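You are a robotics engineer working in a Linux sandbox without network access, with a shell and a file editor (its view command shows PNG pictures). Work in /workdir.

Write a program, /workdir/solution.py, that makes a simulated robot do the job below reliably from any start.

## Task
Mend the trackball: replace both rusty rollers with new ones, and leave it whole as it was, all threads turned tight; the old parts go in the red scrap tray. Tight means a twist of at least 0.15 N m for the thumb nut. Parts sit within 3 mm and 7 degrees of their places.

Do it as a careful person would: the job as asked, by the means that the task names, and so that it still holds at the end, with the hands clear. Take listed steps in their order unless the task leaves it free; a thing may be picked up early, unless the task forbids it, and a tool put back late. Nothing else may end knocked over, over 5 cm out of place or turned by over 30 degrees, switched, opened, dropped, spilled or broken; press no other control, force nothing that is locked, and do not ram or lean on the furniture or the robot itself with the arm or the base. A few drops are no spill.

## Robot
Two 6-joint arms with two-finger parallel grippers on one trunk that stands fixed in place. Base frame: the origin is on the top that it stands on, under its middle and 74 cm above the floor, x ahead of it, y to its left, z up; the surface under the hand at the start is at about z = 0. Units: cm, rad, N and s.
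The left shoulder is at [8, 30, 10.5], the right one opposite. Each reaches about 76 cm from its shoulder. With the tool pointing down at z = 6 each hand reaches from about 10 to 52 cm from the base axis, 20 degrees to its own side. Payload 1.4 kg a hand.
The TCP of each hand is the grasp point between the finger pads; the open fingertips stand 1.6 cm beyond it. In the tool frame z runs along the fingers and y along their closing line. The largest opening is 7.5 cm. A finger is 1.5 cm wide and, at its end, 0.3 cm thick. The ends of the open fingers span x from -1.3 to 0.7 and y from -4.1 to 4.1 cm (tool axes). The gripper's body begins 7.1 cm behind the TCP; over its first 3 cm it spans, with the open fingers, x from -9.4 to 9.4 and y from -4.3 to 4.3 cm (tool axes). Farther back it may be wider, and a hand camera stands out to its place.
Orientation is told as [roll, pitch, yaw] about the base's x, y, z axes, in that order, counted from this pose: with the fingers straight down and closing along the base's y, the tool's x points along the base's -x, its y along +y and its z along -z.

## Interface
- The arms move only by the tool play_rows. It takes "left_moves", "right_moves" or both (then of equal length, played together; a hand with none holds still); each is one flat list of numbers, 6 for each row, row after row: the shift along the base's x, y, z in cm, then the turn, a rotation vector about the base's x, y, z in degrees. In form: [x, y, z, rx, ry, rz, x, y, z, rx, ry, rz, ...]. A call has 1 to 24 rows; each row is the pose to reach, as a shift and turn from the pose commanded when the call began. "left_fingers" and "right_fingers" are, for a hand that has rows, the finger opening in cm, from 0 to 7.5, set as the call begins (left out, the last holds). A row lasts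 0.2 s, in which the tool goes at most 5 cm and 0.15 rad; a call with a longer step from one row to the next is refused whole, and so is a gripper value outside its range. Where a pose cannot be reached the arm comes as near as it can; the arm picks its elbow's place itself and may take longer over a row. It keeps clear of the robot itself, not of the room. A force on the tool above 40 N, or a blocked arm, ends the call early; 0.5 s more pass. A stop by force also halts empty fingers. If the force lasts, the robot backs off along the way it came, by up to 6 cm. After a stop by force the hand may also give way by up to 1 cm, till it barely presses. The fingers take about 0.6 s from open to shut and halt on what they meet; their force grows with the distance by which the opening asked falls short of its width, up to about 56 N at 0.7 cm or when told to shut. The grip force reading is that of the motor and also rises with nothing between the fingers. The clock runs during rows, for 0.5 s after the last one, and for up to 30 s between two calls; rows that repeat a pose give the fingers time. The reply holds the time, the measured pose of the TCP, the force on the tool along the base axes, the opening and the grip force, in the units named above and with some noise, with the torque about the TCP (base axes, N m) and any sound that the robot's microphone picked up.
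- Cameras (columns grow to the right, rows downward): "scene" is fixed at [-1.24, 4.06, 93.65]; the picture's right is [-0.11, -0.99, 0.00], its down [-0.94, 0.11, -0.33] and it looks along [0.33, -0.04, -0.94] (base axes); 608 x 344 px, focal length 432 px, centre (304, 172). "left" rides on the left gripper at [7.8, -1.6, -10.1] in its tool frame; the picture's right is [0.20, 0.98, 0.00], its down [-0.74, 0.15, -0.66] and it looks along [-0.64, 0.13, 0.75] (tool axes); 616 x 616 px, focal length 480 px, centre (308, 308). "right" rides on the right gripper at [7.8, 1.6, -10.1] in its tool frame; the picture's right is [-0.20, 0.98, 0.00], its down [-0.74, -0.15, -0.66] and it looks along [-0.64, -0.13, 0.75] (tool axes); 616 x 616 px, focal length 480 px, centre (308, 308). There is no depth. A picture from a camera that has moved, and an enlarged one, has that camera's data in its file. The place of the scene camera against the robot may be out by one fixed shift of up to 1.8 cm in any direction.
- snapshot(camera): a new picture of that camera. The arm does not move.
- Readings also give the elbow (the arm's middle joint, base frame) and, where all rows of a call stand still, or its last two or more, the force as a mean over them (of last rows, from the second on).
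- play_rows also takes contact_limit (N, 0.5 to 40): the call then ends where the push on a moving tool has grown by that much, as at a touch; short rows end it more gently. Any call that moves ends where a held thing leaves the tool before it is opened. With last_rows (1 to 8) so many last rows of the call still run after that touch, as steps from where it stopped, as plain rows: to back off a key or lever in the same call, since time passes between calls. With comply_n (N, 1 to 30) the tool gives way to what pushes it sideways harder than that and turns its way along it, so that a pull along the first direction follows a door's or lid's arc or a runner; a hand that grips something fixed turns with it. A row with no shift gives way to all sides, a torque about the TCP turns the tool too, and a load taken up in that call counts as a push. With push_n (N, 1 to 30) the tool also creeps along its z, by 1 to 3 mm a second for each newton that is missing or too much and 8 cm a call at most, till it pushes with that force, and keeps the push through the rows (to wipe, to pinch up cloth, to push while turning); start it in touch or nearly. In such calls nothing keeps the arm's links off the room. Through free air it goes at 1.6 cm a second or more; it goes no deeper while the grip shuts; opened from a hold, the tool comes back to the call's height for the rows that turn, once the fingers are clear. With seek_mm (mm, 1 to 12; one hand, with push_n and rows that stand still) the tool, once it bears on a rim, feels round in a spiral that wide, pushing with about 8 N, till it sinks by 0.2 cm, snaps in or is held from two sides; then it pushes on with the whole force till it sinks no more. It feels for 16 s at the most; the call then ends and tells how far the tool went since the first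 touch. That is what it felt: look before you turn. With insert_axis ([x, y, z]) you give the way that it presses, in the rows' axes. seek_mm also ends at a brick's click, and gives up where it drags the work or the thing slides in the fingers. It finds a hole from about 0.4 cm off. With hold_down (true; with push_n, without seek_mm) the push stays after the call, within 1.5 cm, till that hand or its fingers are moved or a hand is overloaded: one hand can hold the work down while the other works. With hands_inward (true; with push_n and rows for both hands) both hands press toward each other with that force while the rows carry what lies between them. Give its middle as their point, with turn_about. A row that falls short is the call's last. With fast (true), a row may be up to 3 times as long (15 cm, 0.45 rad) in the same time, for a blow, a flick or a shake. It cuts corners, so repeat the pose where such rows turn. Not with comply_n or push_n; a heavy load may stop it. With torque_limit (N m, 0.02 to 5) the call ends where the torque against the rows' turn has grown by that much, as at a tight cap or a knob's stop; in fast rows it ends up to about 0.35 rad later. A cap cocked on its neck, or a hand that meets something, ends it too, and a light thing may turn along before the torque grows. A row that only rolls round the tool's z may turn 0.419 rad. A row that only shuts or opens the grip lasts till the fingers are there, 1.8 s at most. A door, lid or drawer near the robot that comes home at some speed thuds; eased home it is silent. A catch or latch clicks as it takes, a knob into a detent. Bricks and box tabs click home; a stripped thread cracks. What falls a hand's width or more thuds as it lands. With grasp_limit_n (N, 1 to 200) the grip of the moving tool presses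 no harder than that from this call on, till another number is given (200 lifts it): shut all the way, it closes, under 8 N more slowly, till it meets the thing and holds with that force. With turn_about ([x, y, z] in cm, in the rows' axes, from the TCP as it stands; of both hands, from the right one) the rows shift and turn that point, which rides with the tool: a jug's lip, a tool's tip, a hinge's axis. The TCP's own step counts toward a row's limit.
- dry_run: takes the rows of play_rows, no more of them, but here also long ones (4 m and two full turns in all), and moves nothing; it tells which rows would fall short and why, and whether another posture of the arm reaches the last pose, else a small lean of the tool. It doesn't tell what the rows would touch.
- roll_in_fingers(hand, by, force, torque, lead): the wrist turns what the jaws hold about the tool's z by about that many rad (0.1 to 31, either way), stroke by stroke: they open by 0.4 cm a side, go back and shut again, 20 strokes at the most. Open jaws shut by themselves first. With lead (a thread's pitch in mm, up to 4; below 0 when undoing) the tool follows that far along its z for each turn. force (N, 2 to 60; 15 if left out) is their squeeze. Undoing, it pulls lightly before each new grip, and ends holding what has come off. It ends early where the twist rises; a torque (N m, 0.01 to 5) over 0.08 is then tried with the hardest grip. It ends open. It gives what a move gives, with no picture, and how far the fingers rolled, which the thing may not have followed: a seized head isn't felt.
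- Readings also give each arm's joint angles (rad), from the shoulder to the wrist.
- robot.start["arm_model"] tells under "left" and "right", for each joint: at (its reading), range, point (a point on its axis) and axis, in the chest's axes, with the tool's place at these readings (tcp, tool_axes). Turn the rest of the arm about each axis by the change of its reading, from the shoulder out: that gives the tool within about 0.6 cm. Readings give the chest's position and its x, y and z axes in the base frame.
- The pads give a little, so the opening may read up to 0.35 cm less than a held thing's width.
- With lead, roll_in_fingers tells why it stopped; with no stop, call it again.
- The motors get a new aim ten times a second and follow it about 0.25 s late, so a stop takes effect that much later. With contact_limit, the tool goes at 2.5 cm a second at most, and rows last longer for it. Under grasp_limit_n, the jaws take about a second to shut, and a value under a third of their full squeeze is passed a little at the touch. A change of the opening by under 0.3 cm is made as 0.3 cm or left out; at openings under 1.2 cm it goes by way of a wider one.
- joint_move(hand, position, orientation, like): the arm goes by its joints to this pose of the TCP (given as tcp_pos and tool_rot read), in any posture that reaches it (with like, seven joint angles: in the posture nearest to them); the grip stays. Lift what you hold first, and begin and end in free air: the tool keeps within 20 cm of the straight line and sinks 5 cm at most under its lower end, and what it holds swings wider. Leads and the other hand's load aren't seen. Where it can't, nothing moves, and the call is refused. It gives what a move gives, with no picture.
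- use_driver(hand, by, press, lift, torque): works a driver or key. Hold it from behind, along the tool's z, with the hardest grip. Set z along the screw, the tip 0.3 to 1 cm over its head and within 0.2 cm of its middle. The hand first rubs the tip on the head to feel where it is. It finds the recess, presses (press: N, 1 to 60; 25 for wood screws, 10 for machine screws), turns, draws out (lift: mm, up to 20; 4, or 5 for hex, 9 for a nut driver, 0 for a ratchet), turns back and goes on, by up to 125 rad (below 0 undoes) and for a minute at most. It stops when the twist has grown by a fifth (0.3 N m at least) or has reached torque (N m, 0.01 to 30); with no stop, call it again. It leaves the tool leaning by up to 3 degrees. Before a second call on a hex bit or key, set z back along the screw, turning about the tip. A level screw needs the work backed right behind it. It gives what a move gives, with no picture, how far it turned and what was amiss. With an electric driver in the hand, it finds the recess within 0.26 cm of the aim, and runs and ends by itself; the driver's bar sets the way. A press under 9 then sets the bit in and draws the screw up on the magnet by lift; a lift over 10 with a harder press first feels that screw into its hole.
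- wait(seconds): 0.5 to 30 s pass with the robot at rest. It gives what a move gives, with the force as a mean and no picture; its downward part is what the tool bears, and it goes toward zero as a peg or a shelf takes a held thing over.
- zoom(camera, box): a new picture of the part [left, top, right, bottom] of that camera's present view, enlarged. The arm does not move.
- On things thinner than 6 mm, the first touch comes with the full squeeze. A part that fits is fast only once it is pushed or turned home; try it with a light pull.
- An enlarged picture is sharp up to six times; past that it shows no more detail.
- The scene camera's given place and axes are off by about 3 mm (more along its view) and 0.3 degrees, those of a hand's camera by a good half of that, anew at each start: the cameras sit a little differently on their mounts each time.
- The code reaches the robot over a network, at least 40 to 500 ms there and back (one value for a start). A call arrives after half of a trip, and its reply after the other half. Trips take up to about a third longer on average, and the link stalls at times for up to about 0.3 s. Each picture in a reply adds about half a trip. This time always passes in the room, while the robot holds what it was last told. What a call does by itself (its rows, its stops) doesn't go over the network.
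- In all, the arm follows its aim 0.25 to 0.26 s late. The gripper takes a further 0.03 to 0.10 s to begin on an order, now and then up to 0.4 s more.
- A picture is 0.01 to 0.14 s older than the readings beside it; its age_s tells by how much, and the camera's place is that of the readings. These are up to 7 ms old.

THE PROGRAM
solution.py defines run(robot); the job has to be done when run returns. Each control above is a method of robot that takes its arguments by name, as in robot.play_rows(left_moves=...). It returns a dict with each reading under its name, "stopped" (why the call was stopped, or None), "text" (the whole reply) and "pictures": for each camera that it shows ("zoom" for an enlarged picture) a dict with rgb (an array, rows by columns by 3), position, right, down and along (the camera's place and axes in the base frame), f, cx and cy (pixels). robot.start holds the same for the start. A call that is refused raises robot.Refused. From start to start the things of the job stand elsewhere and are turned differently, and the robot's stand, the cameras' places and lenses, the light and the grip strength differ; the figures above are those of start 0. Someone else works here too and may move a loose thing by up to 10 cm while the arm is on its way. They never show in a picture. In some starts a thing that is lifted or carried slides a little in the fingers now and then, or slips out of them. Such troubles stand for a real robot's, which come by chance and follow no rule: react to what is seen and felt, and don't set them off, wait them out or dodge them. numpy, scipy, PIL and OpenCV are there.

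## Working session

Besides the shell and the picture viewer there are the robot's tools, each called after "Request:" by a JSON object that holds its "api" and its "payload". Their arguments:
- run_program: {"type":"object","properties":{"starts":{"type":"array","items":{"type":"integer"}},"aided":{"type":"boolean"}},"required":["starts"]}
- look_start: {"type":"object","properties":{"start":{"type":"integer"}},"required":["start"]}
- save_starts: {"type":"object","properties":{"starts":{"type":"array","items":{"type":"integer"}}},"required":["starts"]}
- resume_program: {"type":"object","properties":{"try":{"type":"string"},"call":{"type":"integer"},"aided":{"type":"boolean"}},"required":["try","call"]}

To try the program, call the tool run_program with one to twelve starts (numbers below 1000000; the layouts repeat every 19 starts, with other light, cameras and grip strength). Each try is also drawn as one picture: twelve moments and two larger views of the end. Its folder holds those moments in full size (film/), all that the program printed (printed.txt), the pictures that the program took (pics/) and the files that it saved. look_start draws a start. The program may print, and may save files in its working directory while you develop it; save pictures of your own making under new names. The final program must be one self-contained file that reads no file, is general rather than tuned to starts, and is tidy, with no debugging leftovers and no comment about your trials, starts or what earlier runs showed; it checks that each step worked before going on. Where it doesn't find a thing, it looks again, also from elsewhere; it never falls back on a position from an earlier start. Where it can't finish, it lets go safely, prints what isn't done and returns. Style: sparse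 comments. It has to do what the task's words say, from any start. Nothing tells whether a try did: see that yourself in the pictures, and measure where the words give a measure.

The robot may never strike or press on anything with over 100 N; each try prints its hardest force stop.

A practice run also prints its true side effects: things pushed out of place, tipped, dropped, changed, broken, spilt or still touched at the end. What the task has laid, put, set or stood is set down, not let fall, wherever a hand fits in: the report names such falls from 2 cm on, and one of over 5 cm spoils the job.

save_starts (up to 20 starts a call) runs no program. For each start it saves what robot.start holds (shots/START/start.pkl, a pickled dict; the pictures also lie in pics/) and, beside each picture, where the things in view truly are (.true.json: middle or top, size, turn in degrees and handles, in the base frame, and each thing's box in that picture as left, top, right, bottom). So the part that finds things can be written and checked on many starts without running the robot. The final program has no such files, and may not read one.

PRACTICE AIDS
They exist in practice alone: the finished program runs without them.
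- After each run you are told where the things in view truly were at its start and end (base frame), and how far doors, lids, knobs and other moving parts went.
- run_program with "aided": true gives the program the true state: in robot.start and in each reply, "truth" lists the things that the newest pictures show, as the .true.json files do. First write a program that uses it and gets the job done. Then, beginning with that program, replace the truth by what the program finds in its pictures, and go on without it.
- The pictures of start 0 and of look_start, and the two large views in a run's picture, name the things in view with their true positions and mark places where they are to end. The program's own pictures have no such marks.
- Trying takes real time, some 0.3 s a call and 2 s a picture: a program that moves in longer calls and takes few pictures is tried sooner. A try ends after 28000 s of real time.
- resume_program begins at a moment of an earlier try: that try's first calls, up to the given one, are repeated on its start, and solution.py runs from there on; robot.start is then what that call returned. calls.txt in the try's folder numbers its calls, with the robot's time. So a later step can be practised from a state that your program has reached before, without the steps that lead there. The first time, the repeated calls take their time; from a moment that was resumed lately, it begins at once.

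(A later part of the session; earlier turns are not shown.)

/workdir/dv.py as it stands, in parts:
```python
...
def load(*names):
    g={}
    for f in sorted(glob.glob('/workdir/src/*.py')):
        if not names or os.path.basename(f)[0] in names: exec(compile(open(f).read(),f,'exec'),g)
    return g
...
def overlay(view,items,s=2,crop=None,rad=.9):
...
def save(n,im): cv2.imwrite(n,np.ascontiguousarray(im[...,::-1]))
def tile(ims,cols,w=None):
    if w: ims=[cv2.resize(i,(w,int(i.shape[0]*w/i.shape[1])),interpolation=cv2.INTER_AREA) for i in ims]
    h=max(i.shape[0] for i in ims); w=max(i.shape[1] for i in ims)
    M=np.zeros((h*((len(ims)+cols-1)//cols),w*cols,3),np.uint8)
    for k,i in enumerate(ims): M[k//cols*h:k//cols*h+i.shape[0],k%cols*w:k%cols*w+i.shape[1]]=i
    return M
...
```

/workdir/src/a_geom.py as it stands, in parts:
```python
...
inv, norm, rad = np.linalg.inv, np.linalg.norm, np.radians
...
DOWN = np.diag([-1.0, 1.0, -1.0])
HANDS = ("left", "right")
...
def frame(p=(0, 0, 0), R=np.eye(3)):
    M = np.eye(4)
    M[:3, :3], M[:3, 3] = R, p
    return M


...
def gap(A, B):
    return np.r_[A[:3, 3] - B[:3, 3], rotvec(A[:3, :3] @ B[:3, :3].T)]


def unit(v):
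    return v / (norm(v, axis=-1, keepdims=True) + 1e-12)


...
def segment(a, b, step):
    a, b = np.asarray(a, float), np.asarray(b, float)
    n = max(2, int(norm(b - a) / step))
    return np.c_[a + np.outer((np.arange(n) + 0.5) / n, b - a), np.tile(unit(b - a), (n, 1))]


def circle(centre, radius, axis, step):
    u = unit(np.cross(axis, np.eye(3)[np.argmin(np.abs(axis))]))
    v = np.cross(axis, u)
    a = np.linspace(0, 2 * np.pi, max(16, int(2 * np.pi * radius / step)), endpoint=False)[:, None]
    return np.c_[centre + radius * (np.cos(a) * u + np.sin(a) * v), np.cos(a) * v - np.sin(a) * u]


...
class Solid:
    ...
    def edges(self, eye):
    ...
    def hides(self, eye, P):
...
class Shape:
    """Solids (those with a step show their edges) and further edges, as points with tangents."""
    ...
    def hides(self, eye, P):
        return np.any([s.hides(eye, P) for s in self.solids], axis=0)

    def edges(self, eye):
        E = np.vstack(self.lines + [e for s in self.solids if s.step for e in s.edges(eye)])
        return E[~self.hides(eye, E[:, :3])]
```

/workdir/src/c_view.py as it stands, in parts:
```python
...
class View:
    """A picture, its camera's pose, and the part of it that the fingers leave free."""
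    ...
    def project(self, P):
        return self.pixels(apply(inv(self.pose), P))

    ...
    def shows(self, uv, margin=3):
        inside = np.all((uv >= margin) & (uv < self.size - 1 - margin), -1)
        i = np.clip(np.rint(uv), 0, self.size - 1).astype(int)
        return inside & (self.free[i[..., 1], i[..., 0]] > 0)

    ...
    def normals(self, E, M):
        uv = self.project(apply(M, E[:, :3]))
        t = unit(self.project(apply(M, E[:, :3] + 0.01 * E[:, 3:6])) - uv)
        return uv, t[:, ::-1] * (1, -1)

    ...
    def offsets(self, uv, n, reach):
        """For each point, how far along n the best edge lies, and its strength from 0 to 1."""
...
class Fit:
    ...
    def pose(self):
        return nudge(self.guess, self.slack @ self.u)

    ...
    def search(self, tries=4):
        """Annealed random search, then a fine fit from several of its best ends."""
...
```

View /workdir/v/a.png

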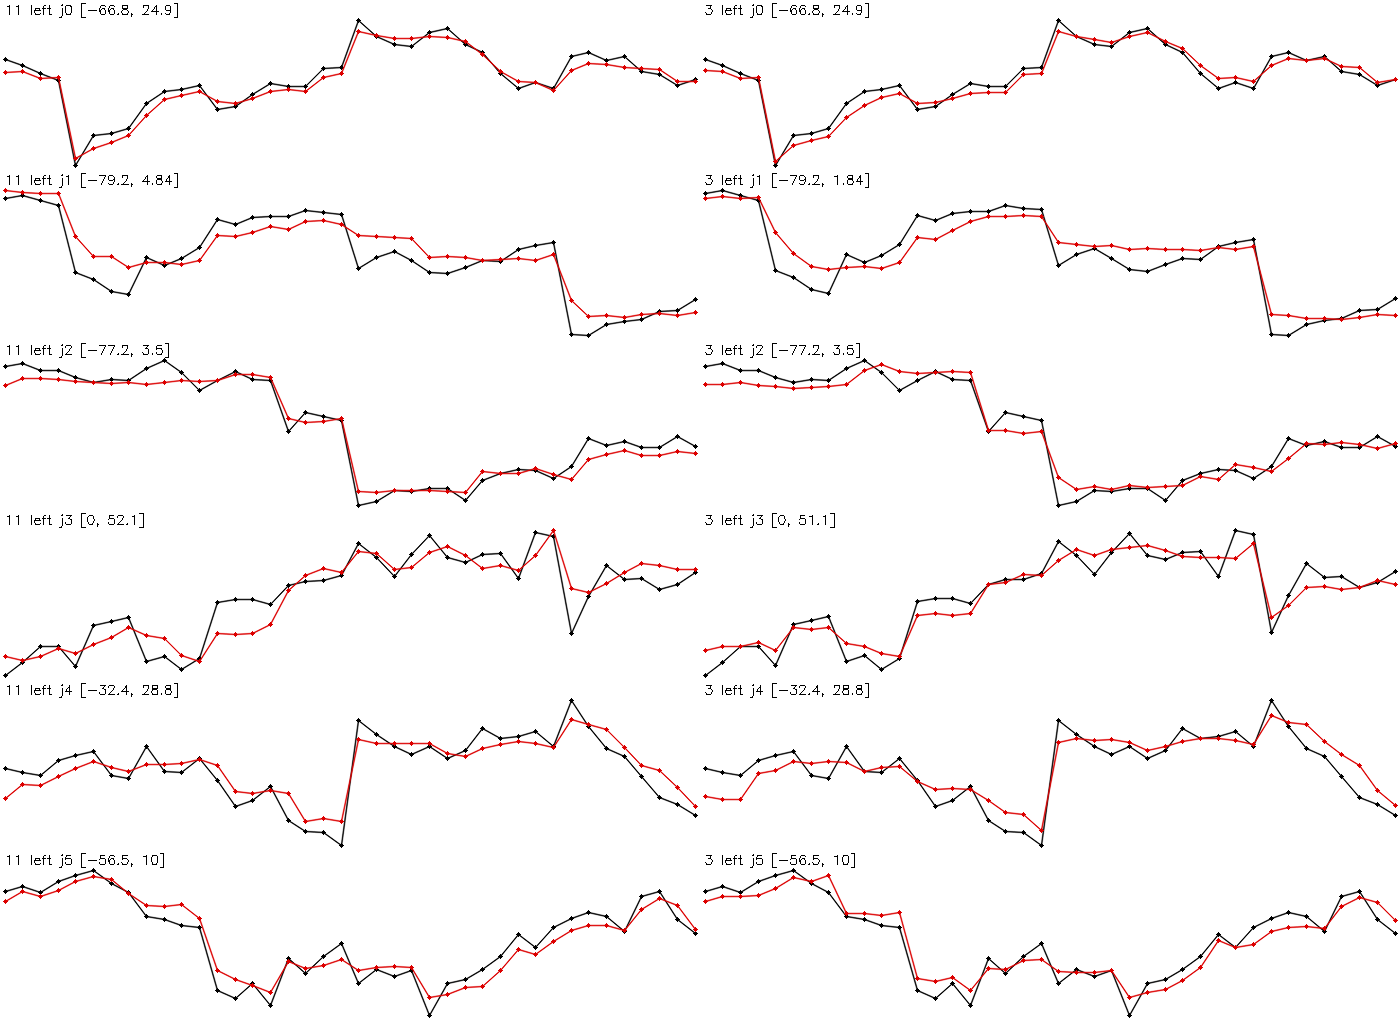

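View /workdir/v/b.png

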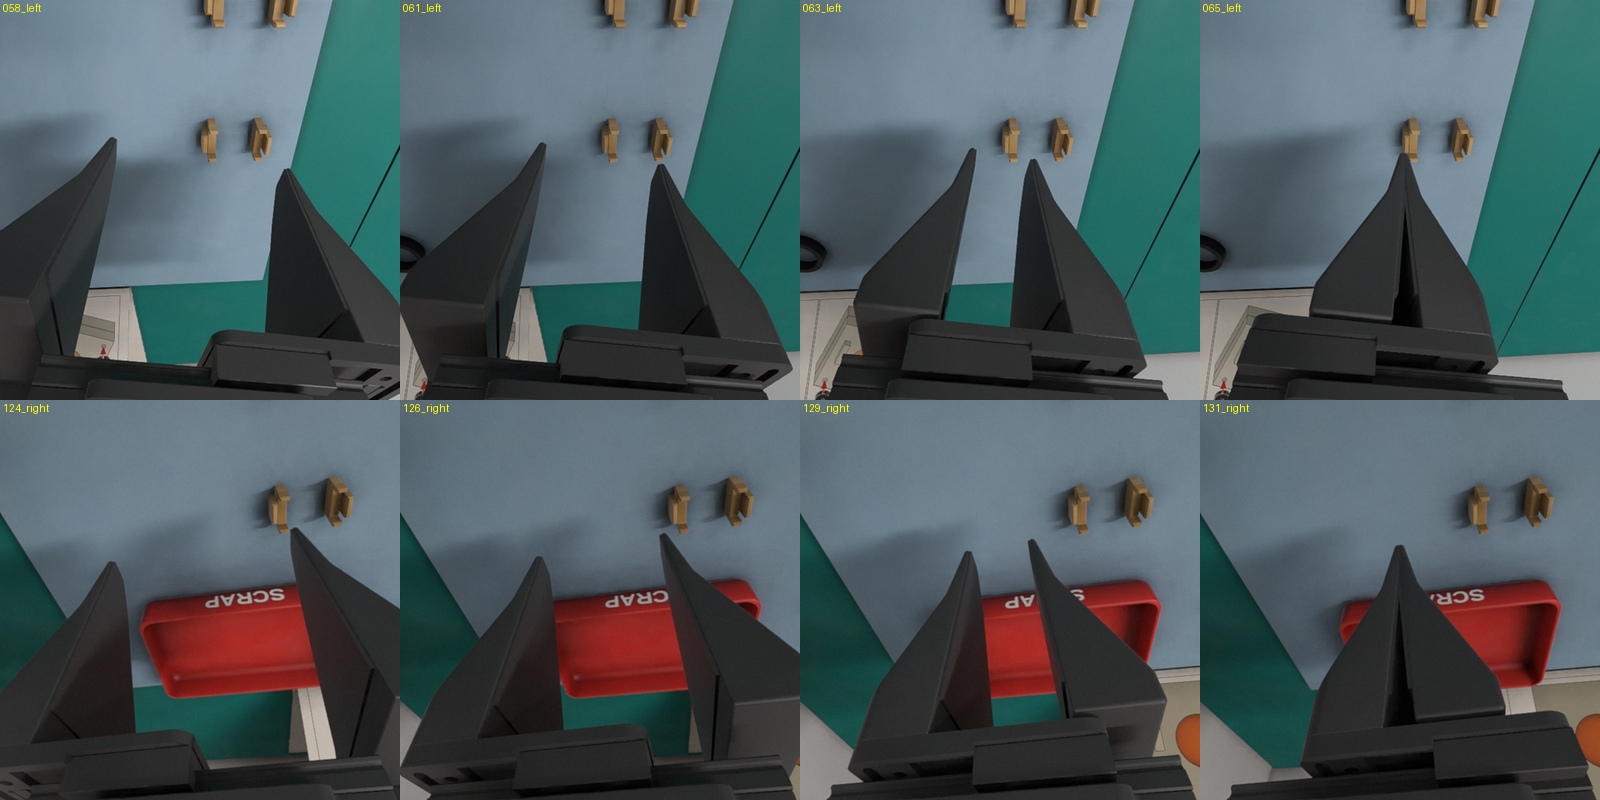

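```bash
cd /workdir; cat > t3.py <<'EOF'
from dv import *
globals().update(load('a','c'))
L=pickle.load(open('runs/004_start11/log.pkl','rb'))
V=[]
for n,kw,r,c in L:
    if n=='play_rows': last=r
    if n=='snapshot':
        h=kw['camera']; v=View(r['pictures'][h])
        tool=frame(last[h+'_tcp_pos'],Rotation.from_euler('xyz',last[h+'_tool_rot']).as_matrix()@DOWN)
        v.pose=inv(tool)@v.pose; V.append((h,v,last[h+'_width']))
print(V[0][1].pose,V[1][1].pose,V[4][1].pose,sep='\n')
ims=[]
for h,v,w in [V[0],V[2],V[4],V[6]]:
    s=3; im=cv2.resize((255*(v.rgb/255.)**.55).astype(np.uint8),None,fx=s,fy=s,interpolation=cv2.INTER_CUBIC)
    for sg in (-1,1):
        for z in (1.6,0,-2,-4):
            for x in (-2,-1,0,1,2):
                u=(v.project([x,sg*w/2,z])+.5)*s; cv2.circle(im,tuple(u.astype(int)),3 if x else 5,(0,255,0) if x>=0 else (255,0,255),-1)
    ims.append(im[180*s:480*s,(60 if w>7 else 160)*s:(560 if w>7 else 460)*s])
save('v/a.png',cv2.resize(np.vstack([np.hstack(ims[:2]),np.hstack(ims[2:])]),None,fx=.7,fy=.7,interpolation=cv2.INTER_AREA))
EOF
python3 t3.py
```

```text
[[ 0.2  -0.74 -0.64  7.78]
 [ 0.98  0.15  0.13 -1.69]
 [-0.   -0.66  0.75 -9.96]
 [ 0.    0.    0.    1.  ]]
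[[ 0.2  -0.74 -0.64  7.77]
 [ 0.98  0.15  0.13 -1.68]
 [ 0.   -0.66  0.75 -9.97]
 [ 0.    0.    0.    1.  ]]
[[ -0.2   -0.74  -0.64   7.82]
 [  0.98  -0.15  -0.13   1.65]
 [  0.    -0.66   0.75 -10.16]
 [  0.     0.     0.     1.  ]]
```

View /workdir/v/a.png

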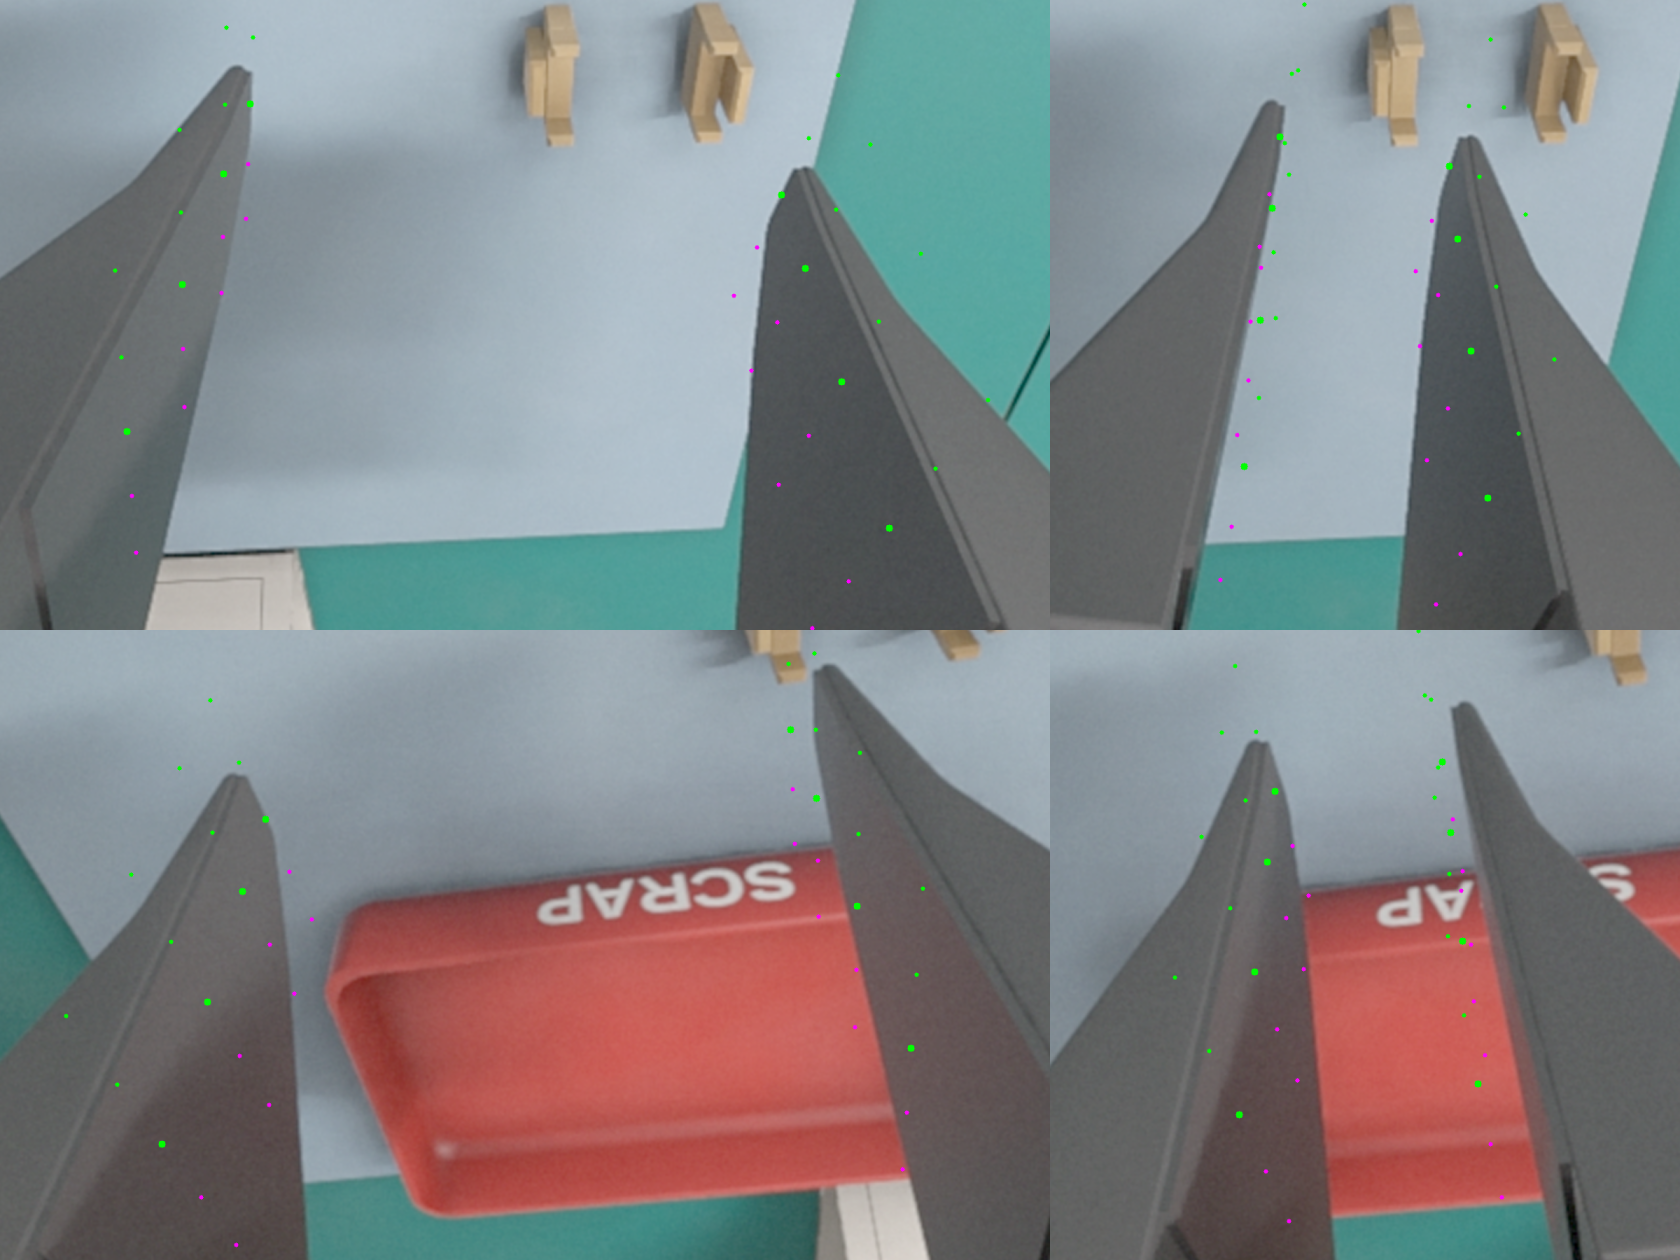

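```bash
cd /workdir; cat >> dv.py <<'EOF'
def bundle(g,build,p0,sig,obs,reaches=(4,3,2,2,2),verbose=True):
    """obs: list of [view, pose, slack(6), extra]; build(params, extra)->Shape. Edge points are matched by index."""
    nudge,apply,inv=g['nudge'],g['apply'],np.linalg.inv
    names=list(p0); p=np.array([p0[k] for k in names],float); P0=p.copy(); s=np.array([sig.get(k,.1) if isinstance(sig,dict) else sig for k in names])
    G0=[o[1].copy() for o in obs]; U=[np.zeros(6) for o in obs]
    def alledges(sh,eye): return np.vstack(sh.lines+[e for so in sh.solids if so.step for e in so.edges(eye)])
    for reach in reaches:
        S=np.diag(1/s**2); b=-(p-P0)/s**2; keep=[]; qs=[]
        for i,o in enumerate(obs):
            v,M,sl,ex=o; eye=apply(inv(M),v.pose[:3,3]); sh=build(dict(zip(names,p)),ex); E=alledges(sh,eye)
            ok=v.shows(v.project(apply(M,E[:,:3])))
            if sh.solids: ok&=~sh.hides(eye,E[:,:3])
            for other,N in v.screens: ok&=~other.hides(apply(inv(N),v.pose[:3,3]),apply(inv(N)@M,E[:,:3]))
            if ok.sum()<5: keep.append(None); continue
            uv,n=v.normals(E[ok],M); d,w=v.offsets(uv,n,reach); qs.append(np.mean(w*np.exp(-.5*(d/1.2)**2)))
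            Jp=[]
            for k in range(len(p)):
                for eps in (1e-5,-1e-5):
                    pp=p.copy(); pp[k]+=eps; E2=alledges(build(dict(zip(names,pp)),ex),eye)
                    if len(E2)==len(E): break
                Jp.append(((v.project(apply(M,E2[ok,:3]))-uv)*n).sum(1)/eps if len(E2)==len(E) else 0*d)
            Jp=np.array(Jp).T
            Jx=np.array([((v.project(apply(nudge(M,np.eye(6)[k]*1e-5),E[ok,:3]))-uv)*n).sum(1)/1e-5*sl[k] for k in range(6)]).T
            k=.5*w/(1+(d/(.5*reach))**2)**2
            A=Jx.T@(Jx*k[:,None])+np.eye(6); B=Jx.T@(Jp*k[:,None]); c=Jx.T@(k*d)-U[i]; Ai=inv(A)
            S+=Jp.T@(Jp*k[:,None])-B.T@Ai@B; b+=Jp.T@(k*d)-B.T@Ai@c; keep.append((Ai,B,c))
        dp=np.linalg.solve(S,b); p+=dp
        for i,o in enumerate(obs):
            if keep[i]: Ai,B,c=keep[i]; U[i]+=Ai@(c-B@dp); o[1]=nudge(G0[i],U[i]*o[2])
    sd=np.sqrt(np.diag(inv(S)))
    if verbose: print('quality %.3f'%np.mean(qs),', '.join('%s=%.3f(%.3f)'%(k,a,b) for k,a,b in zip(names,p,sd)))
    return dict(zip(names,p)),[u*o[2] for u,o in zip(U,obs)]
EOF
sed -i 's/return np.any(\[s.hides(eye, P) for s in self.solids\], axis=0)/return np.any([np.zeros(len(P), bool)] + [s.hides(eye, P) for s in self.solids], axis=0)/' src/a_geom.py
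cat > t4.py <<'EOF'
from dv import *
g=load('a','c'); globals().update(g)
def toolof(r,h): return frame(r[h+'_tcp_pos'],Rotation.from_euler('xyz',r[h+'_tool_rot']).as_matrix()@DOWN)
def seg(a,b,n): return segment(a,b,norm(np.subtract(b,a))/(n+.5))
def build(p,w):
    L=[]
    for s in (-1,1):
        y=lambda t:s*(w/2+t)
        L+=[seg((p['a0'],y(p['t0']),1.45),(p['a1'],y(p['t1']),p['z1']),12),seg((p['a1'],y(p['t1']),p['z1']),(p['a2'],y(p['t2']),-3.0),12),
            seg((-p['b0'],y(p['g0']),1.4),(-p['b2'],y(p['g2']),-3.0),24),
            seg((p['a0']-.1,y(p['g0']),p['zt']),(-p['b0']+.1,y(p['g0']),p['zt']),6),seg((p['at'],y(.02),p['zt']),(p['at'],y(.15),p['zt']),3)]
    return Shape([],L)
p0=dict(a0=.55,t0=.25,a1=1.0,t1=.5,z1=-.4,a2=1.55,t2=1.7,b0=.55,b2=1.55,g0=0,g2=.1,zt=1.6,at=.52)
obs=[]
for i in range(19):
    r=pickle.load(open(f'shots/{i}/start.pkl','rb'))
    for h in HANDS:
        v=View(r['pictures'][h]); v.pose=inv(toolof(r,h))@v.pose
        f=Fit([v],build(p0,7.5),np.eye(4),np.array([.2,.2,.2,.002,.002,.002])).search()
        obs.append([v,f.pose,np.array([.15,.15,.15,.002,.002,.002]),r[h+'_width']])
p=p0
for it in range(4):
    p,U=bundle(g,build,p,{'z1':.3},obs,(8,6,4,3,2) if it<2 else (2,2))
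    D=np.array([gap(o[1],np.eye(4)) for o in obs]); print(D.mean(0),D.std(0))
print(D[:,:3].T)
save('v/a.png',tile([overlay(o[0],[(build(p,o[3]),o[1])],2,(60,180,560,420)) for o in obs[:4]],2,800))
EOF
python3 t4.py
```

```text
quality 0.357 a0=0.659(0.034), t0=0.252(0.028), a1=0.680(0.035), t1=0.466(0.021), z1=0.199(0.059), a2=1.601(0.044), t2=1.667(0.067), b0=0.764(0.043), b2=1.433(0.055), g0=-0.025(0.017), g2=0.044(0.022), zt=1.488(0.053), at=0.632(0.032)
[-0.04 -0.02  0.03 -0.   -0.    0.  ] [0.17 0.09 0.16 0.   0.   0.  ]
quality 0.368 a0=0.670(0.035), t0=0.251(0.030), a1=0.658(0.035), t1=0.513(0.022), z1=0.055(0.057), a2=1.622(0.045), t2=1.677(0.070), b0=0.867(0.044), b2=1.332(0.053), g0=-0.019(0.016), g2=-0.045(0.020), zt=1.496(0.052), at=0.634(0.032)
[-0.04 -0.02  0.03 -0.   -0.    0.  ] [0.18 0.09 0.17 0.   0.   0.  ]
quality 0.370 a0=0.667(0.035), t0=0.253(0.029), a1=0.658(0.035), t1=0.517(0.022), z1=0.028(0.057), a2=1.632(0.044), t2=1.669(0.070), b0=0.878(0.044), b2=1.312(0.053), g0=-0.015(0.016), g2=-0.054(0.020), zt=1.506(0.052), at=0.626(0.032)
[-0.04 -0.02  0.03 -0.   -0.    0.  ] [0.18 0.09 0.17 0.   0.   0.  ]
quality 0.370 a0=0.664(0.035), t0=0.256(0.029), a1=0.653(0.035), t1=0.525(0.021), z1=0.009(0.056), a2=1.644(0.043), t2=1.652(0.069), b0=0.888(0.044), b2=1.295(0.053), g0=-0.013(0.016), g2=-0.061(0.020), zt=1.513(0.052), at=0.620(0.032)
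[-0.04 -0.02  0.03 -0.   -0.    0.  ] [0.18 0.09 0.17 0.   0.   0.  ]
[[ 0.13  0.09 -0.15  0.07  0.02 -0.03  0.07 -0.1   0.2  -0.02  0.17 -0.02 -0.07 -0.13 -0.23  0.02 -0.27  0.1  -0.2   0.22  0.11  0.11 -0.11  0.09 -0.36  0.02 -0.27
   0.09 -0.03 -0.67 -0.2  -0.29 -0.1  -0.06 -0.17  0.09  0.16  0.13]
 [-0.04 -0.12 -0.16  0.02  0.05  0.01  0.01 -0.01  0.05  0.03 -0.11  0.1  -0.14  0.04 -0.11 -0.1   0.01 -0.08 -0.06  0.12 -0.08  0.08  0.01  0.05 -0.12  0.02 -0.01
  -0.1  -0.02 -0.27 -0.13 -0.1  -0.07 -0.08  0.04  0.03  0.14  0.18]
 [-0.28 -0.3   0.06 -0.09  0.19  0.08 -0.02 -0.08  0.05 -0.05  0.02  0.3   0.19  0.12  0.02  0.08  0.18 -0.23  0.01 -0.21  0.09 -0.14  0.1  -0.03 -0.23  0.09  0.43
   0.03  0.19 -0.12  0.2   0.25  0.29 -0.12  0.15 -0.26  0.12 -0.07]]
```

View /workdir/v/a.png

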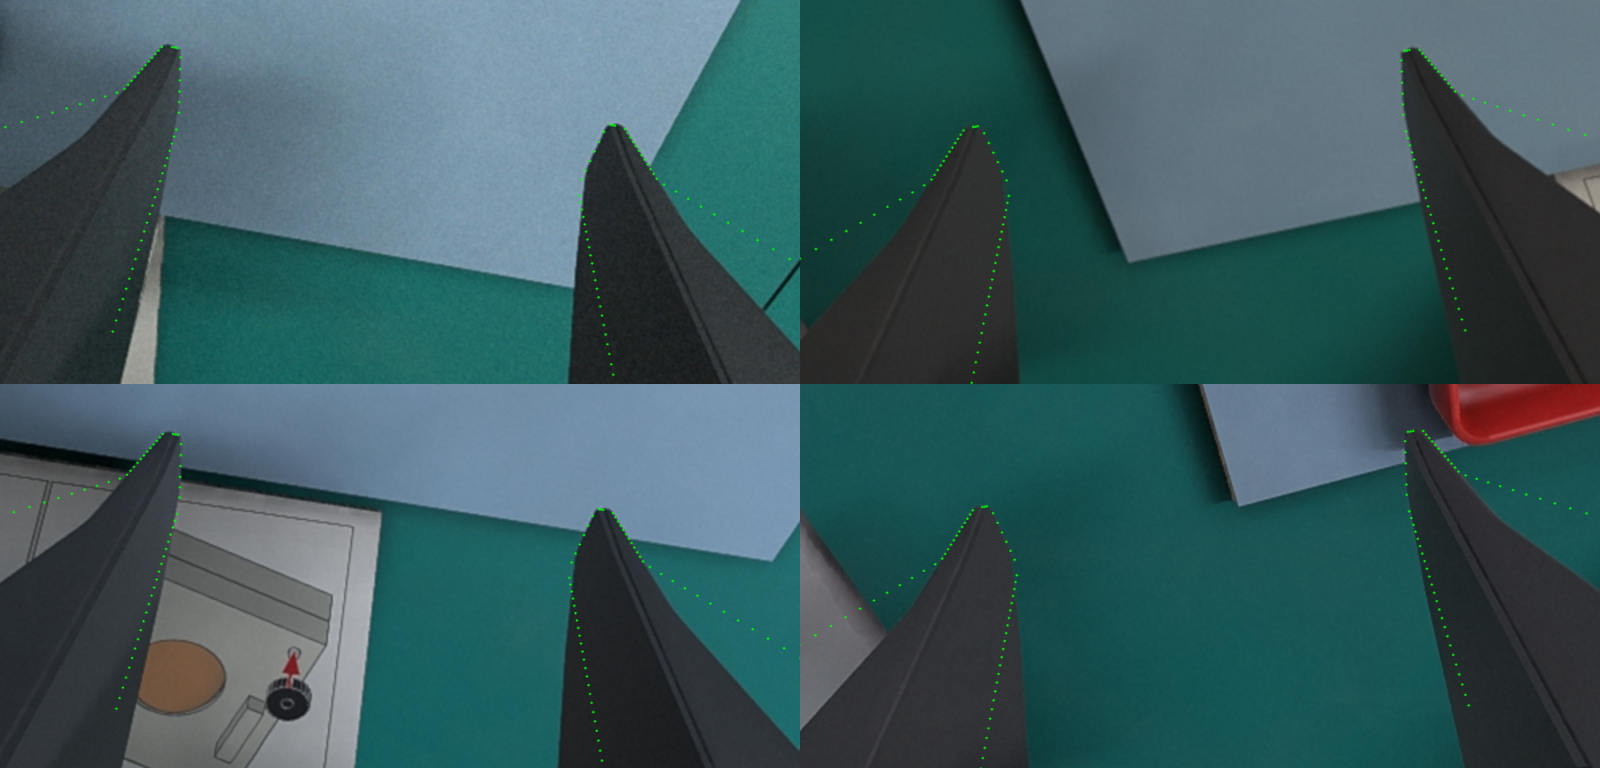

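```bash
cd /workdir; cat > t4b.py <<'EOF'
exec(open('t4.py').read().split('def build')[0])
r=pickle.load(open(f'shots/0/start.pkl','rb')); v=View(r['pictures']['left']); v.pose=inv(toolof(r,'left'))@v.pose
M=frame((.13,-.04,-.28))
for a,b in [((166.3,207.5),(444.4,257.5)),((172.5,248.8),(426.3,289.4)),((112.5,265.6),(488.8,318.8))]:
    s=least_squares(lambda p:np.r_[v.project(apply(M,[p[0],-3.75-p[1],p[2]]))-a,v.project(apply(M,[p[0],3.75+p[1],p[2]]))-b],[0,0,0]); print(s.x,s.fun)
def build(p,w):
    L=[]
    for s in (-1,1):
        y=lambda t:s*(w/2+t)
        L+=[seg((p['a0'],y(p['t0']),1.3),(p['a1'],y(p['t1']),p['z1']),12),seg((p['a1'],y(p['t1']),p['z1']),(p['a2'],y(p['t2']),-3.5),12),
            seg((-p['b0'],y(p['g0']),1.3),(-p['b2'],y(p['g2']),-3.0),24),
            seg((p['a0']-.15,y(p['g0']),p['zt']),(-p['b0']+.15,y(p['g0']),p['zt']),6),seg((p['at'],y(.02),p['zt']),(p['at'],y(.15),p['zt']),3)]
    return Shape([],L)
p=dict(a0=.67,t0=.28,a1=1.15,t1=.5,z1=-1.6,a2=1.55,t2=1.3,b0=.7,b2=1.5,g0=0,g2=.1,zt=1.55,at=.6)
obs=[]
L=pickle.load(open('runs/004_start11/log.pkl','rb'))
for i in range(19):
    r=pickle.load(open(f'shots/{i}/start.pkl','rb'))
    for h in HANDS:
        v=View(r['pictures'][h]); v.pose=inv(toolof(r,h))@v.pose
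        f=Fit([v],build(p,7.5),np.eye(4),np.array([.2,.2,.2,.002,.002,.002])).search()
        obs.append([v,f.pose,np.array([.15,.15,.15,.002,.002,.002]),r[h+'_width']])
for it in range(4):
    p,U=bundle(g,build,p,{'z1':.3},obs,(12,10,8,6,4,3,2) if it<2 else (2,2))
    D=np.array([gap(o[1],np.eye(4)) for o in obs]); print(D.mean(0),D.std(0))
save('v/a.png',tile([overlay(o[0],[(build(p,o[3]),o[1])],2,(60,180,560,420)) for o in obs[:4]],2,700))
EOF
python3 t4b.py
```

```text
[0.59 0.17 1.61] [-0.03  0.19  0.04 -0.21]
[-0.35 -0.11  1.17] [ 0.15 -0.92 -0.17  0.99]
[ 0.51  0.79 -0.92] [ 0.56 -3.45 -0.62  3.83]
quality 0.512 a0=0.691(0.034), t0=0.285(0.027), a1=0.744(0.035), t1=0.764(0.022), z1=-1.550(0.046), a2=1.475(0.044), t2=1.323(0.061), b0=0.882(0.043), b2=1.022(0.045), g0=-0.013(0.014), g2=-0.346(0.013), zt=1.508(0.044), at=0.655(0.029)
[-0.04 -0.02  0.03 -0.   -0.    0.  ] [0.17 0.09 0.18 0.   0.   0.  ]
quality 0.535 a0=0.814(0.033), t0=0.193(0.027), a1=0.808(0.034), t1=0.747(0.022), z1=-1.669(0.046), a2=1.228(0.047), t2=1.410(0.059), b0=0.773(0.048), b2=1.456(0.051), g0=-0.050(0.014), g2=-0.309(0.013), zt=1.409(0.045), at=0.758(0.029)
[-0.06 -0.02  0.02 -0.    0.    0.  ] [0.17 0.1  0.18 0.   0.   0.  ]
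quality 0.540 a0=0.808(0.033), t0=0.204(0.027), a1=0.815(0.034), t1=0.734(0.022), z1=-1.634(0.046), a2=1.188(0.047), t2=1.443(0.056), b0=0.746(0.048), b2=1.501(0.051), g0=-0.053(0.014), g2=-0.300(0.013), zt=1.406(0.045), at=0.763(0.029)
[-0.06 -0.02  0.02 -0.    0.    0.  ] [0.17 0.1  0.18 0.   0.   0.  ]
quality 0.546 a0=0.805(0.033), t0=0.209(0.027), a1=0.821(0.034), t1=0.724(0.022), z1=-1.601(0.046), a2=1.153(0.047), t2=1.465(0.056), b0=0.723(0.048), b2=1.535(0.051), g0=-0.054(0.014), g2=-0.294(0.013), zt=1.404(0.045), at=0.768(0.029)
[-0.06 -0.02  0.01 -0.    0.    0.  ] [0.17 0.1  0.18 0.   0.   0.  ]
```

View /workdir/v/a.png

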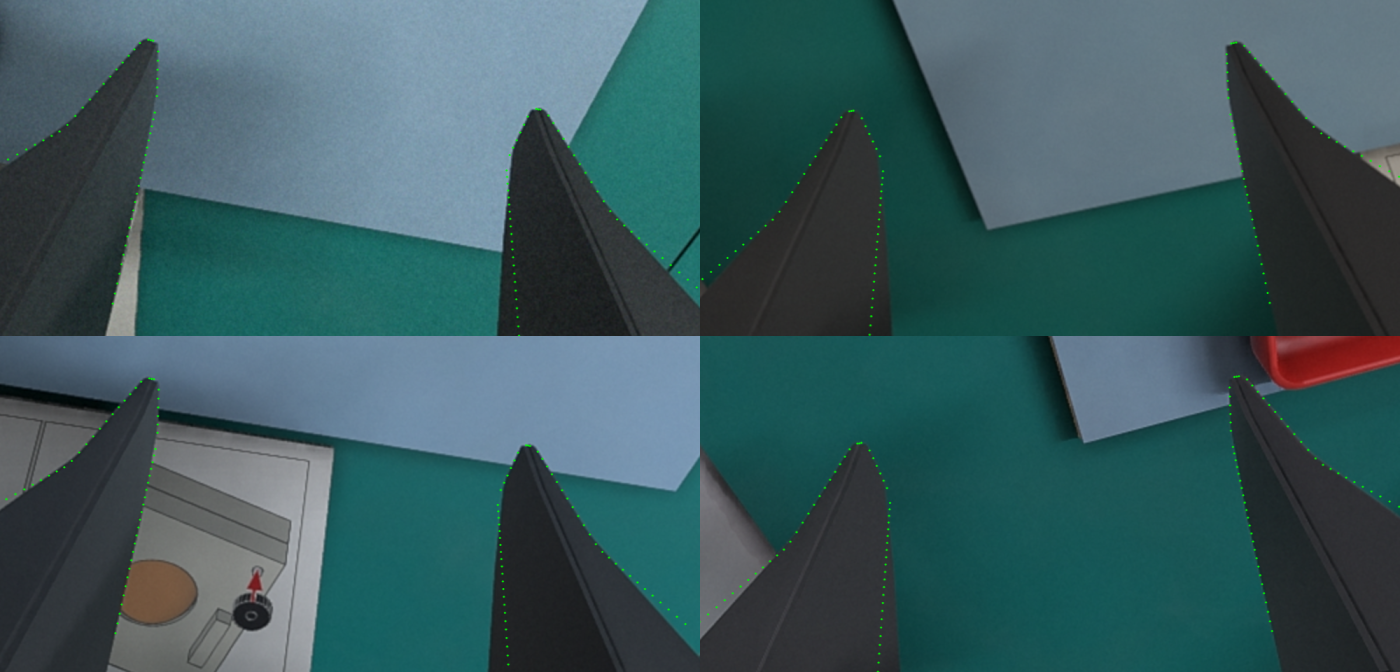

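```bash
cd /workdir; cat > t4c.py <<'EOF'
exec(open('t4.py').read().split('def build')[0])
r=pickle.load(open(f'shots/0/start.pkl','rb')); v=View(r['pictures']['left']); v.pose=inv(frame((.13,-.04,-.28)))@inv(toolof(r,'left'))@v.pose
def plane(a,b,s):
    d=[v.pose[:3,:3]@np.r_[(np.array(u)-v.middle)/v.f,1]*(1,s,1) for u in (a,b)]; o=v.pose[:3,3]*(1,s,1)
    n=unit(np.cross(*d)); return n,n@o
for name,A,B in [('far',((172.5,248.8),(135.6,419.4)),((426.3,289.4),(415.6,419.4))),('outer2',((112.5,265.6),(60,302)),((488.8,318.8),(560,395.6))),('outer1',((162,208.5),(112.5,265.6)),((449,258),(488.8,318.8)))]:
    (n1,d1),(n2,d2)=plane(*A,-1),plane(*B,1)
    print(name,[np.linalg.solve([n1,n2,Z],[d1,d2,z])-(0,3.75,0) for z in (1.6,0,-2,-4)])
    for (n,d) in ((n1,d1),(n2,d2)): print('    on y=3.75:',[np.linalg.solve([n,Y,Z],[d,3.75,z])[0].round(2) for z in (1.6,0,-2,-4)])
EOF
python3 t4c.py
```

```text
far [array([ 0.08, -0.14,  1.6 ]), array([-1.47, -0.05,  0.  ]), array([-3.41,  0.06, -2.  ]), array([-5.35,  0.17, -4.  ])]
    on y=3.75: [np.float64(-0.85), np.float64(-1.8), np.float64(-2.98), np.float64(-4.17)]
    on y=3.75: [np.float64(-0.36), np.float64(-1.62), np.float64(-3.21), np.float64(-4.8)]
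outer2 [array([ 0.93, -0.77,  1.6 ]), array([ 0.95, -0.1 ,  0.  ]), array([ 0.97,  0.74, -2.  ]), array([ 0.99,  1.57, -4.  ])]
    on y=3.75: [np.float64(0.12), np.float64(0.84), np.float64(1.75), np.float64(2.65)]
    on y=3.75: [np.float64(0.39), np.float64(0.88), np.float64(1.49), np.float64(2.1)]
outer1 [array([0.72, 0.17, 1.6 ]), array([0.78, 0.41, 0.  ]), array([ 0.84,  0.72, -2.  ]), array([ 0.91,  1.02, -4.  ])]
    on y=3.75: [np.float64(0.99), np.float64(1.43), np.float64(1.97), np.float64(2.52)]
    on y=3.75: [np.float64(0.88), np.float64(1.15), np.float64(1.49), np.float64(1.83)]
```

```bash
cd /workdir; sed -i "s/^p=dict(a0.*/p=dict(a0=.72,t0=.22,a1=.85,t1=.68,z1=-1.8,a2=.99,t2=1.36,b0=.55,b2=4.2,g0=-.05,g2=.1,zt=1.55,at=.66)/; s/seg((-p\['b0'\],y(p\['g0'\]),1.3)/seg((-p['b0'],y(p['g0']),1.1)/; s/b0=.55/b0=.7/" t4b.py; sed -i "s/{'z1':.3}/{'z1':.3,'b2':.5,'b0':.3}/" t4b.py; python3 t4b.py | tail -2
```

```text
quality 0.805 a0=0.700(0.035), t0=0.267(0.027), a1=0.725(0.035), t1=0.708(0.021), z1=-1.289(0.048), a2=0.715(0.036), t2=1.644(0.038), b0=0.848(0.071), b2=4.323(0.080), g0=-0.039(0.017), g2=0.134(0.019), zt=1.398(0.053), at=0.704(0.035)
[-0.04 -0.02  0.08 -0.   -0.    0.  ] [0.17 0.1  0.19 0.   0.   0.  ]
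```

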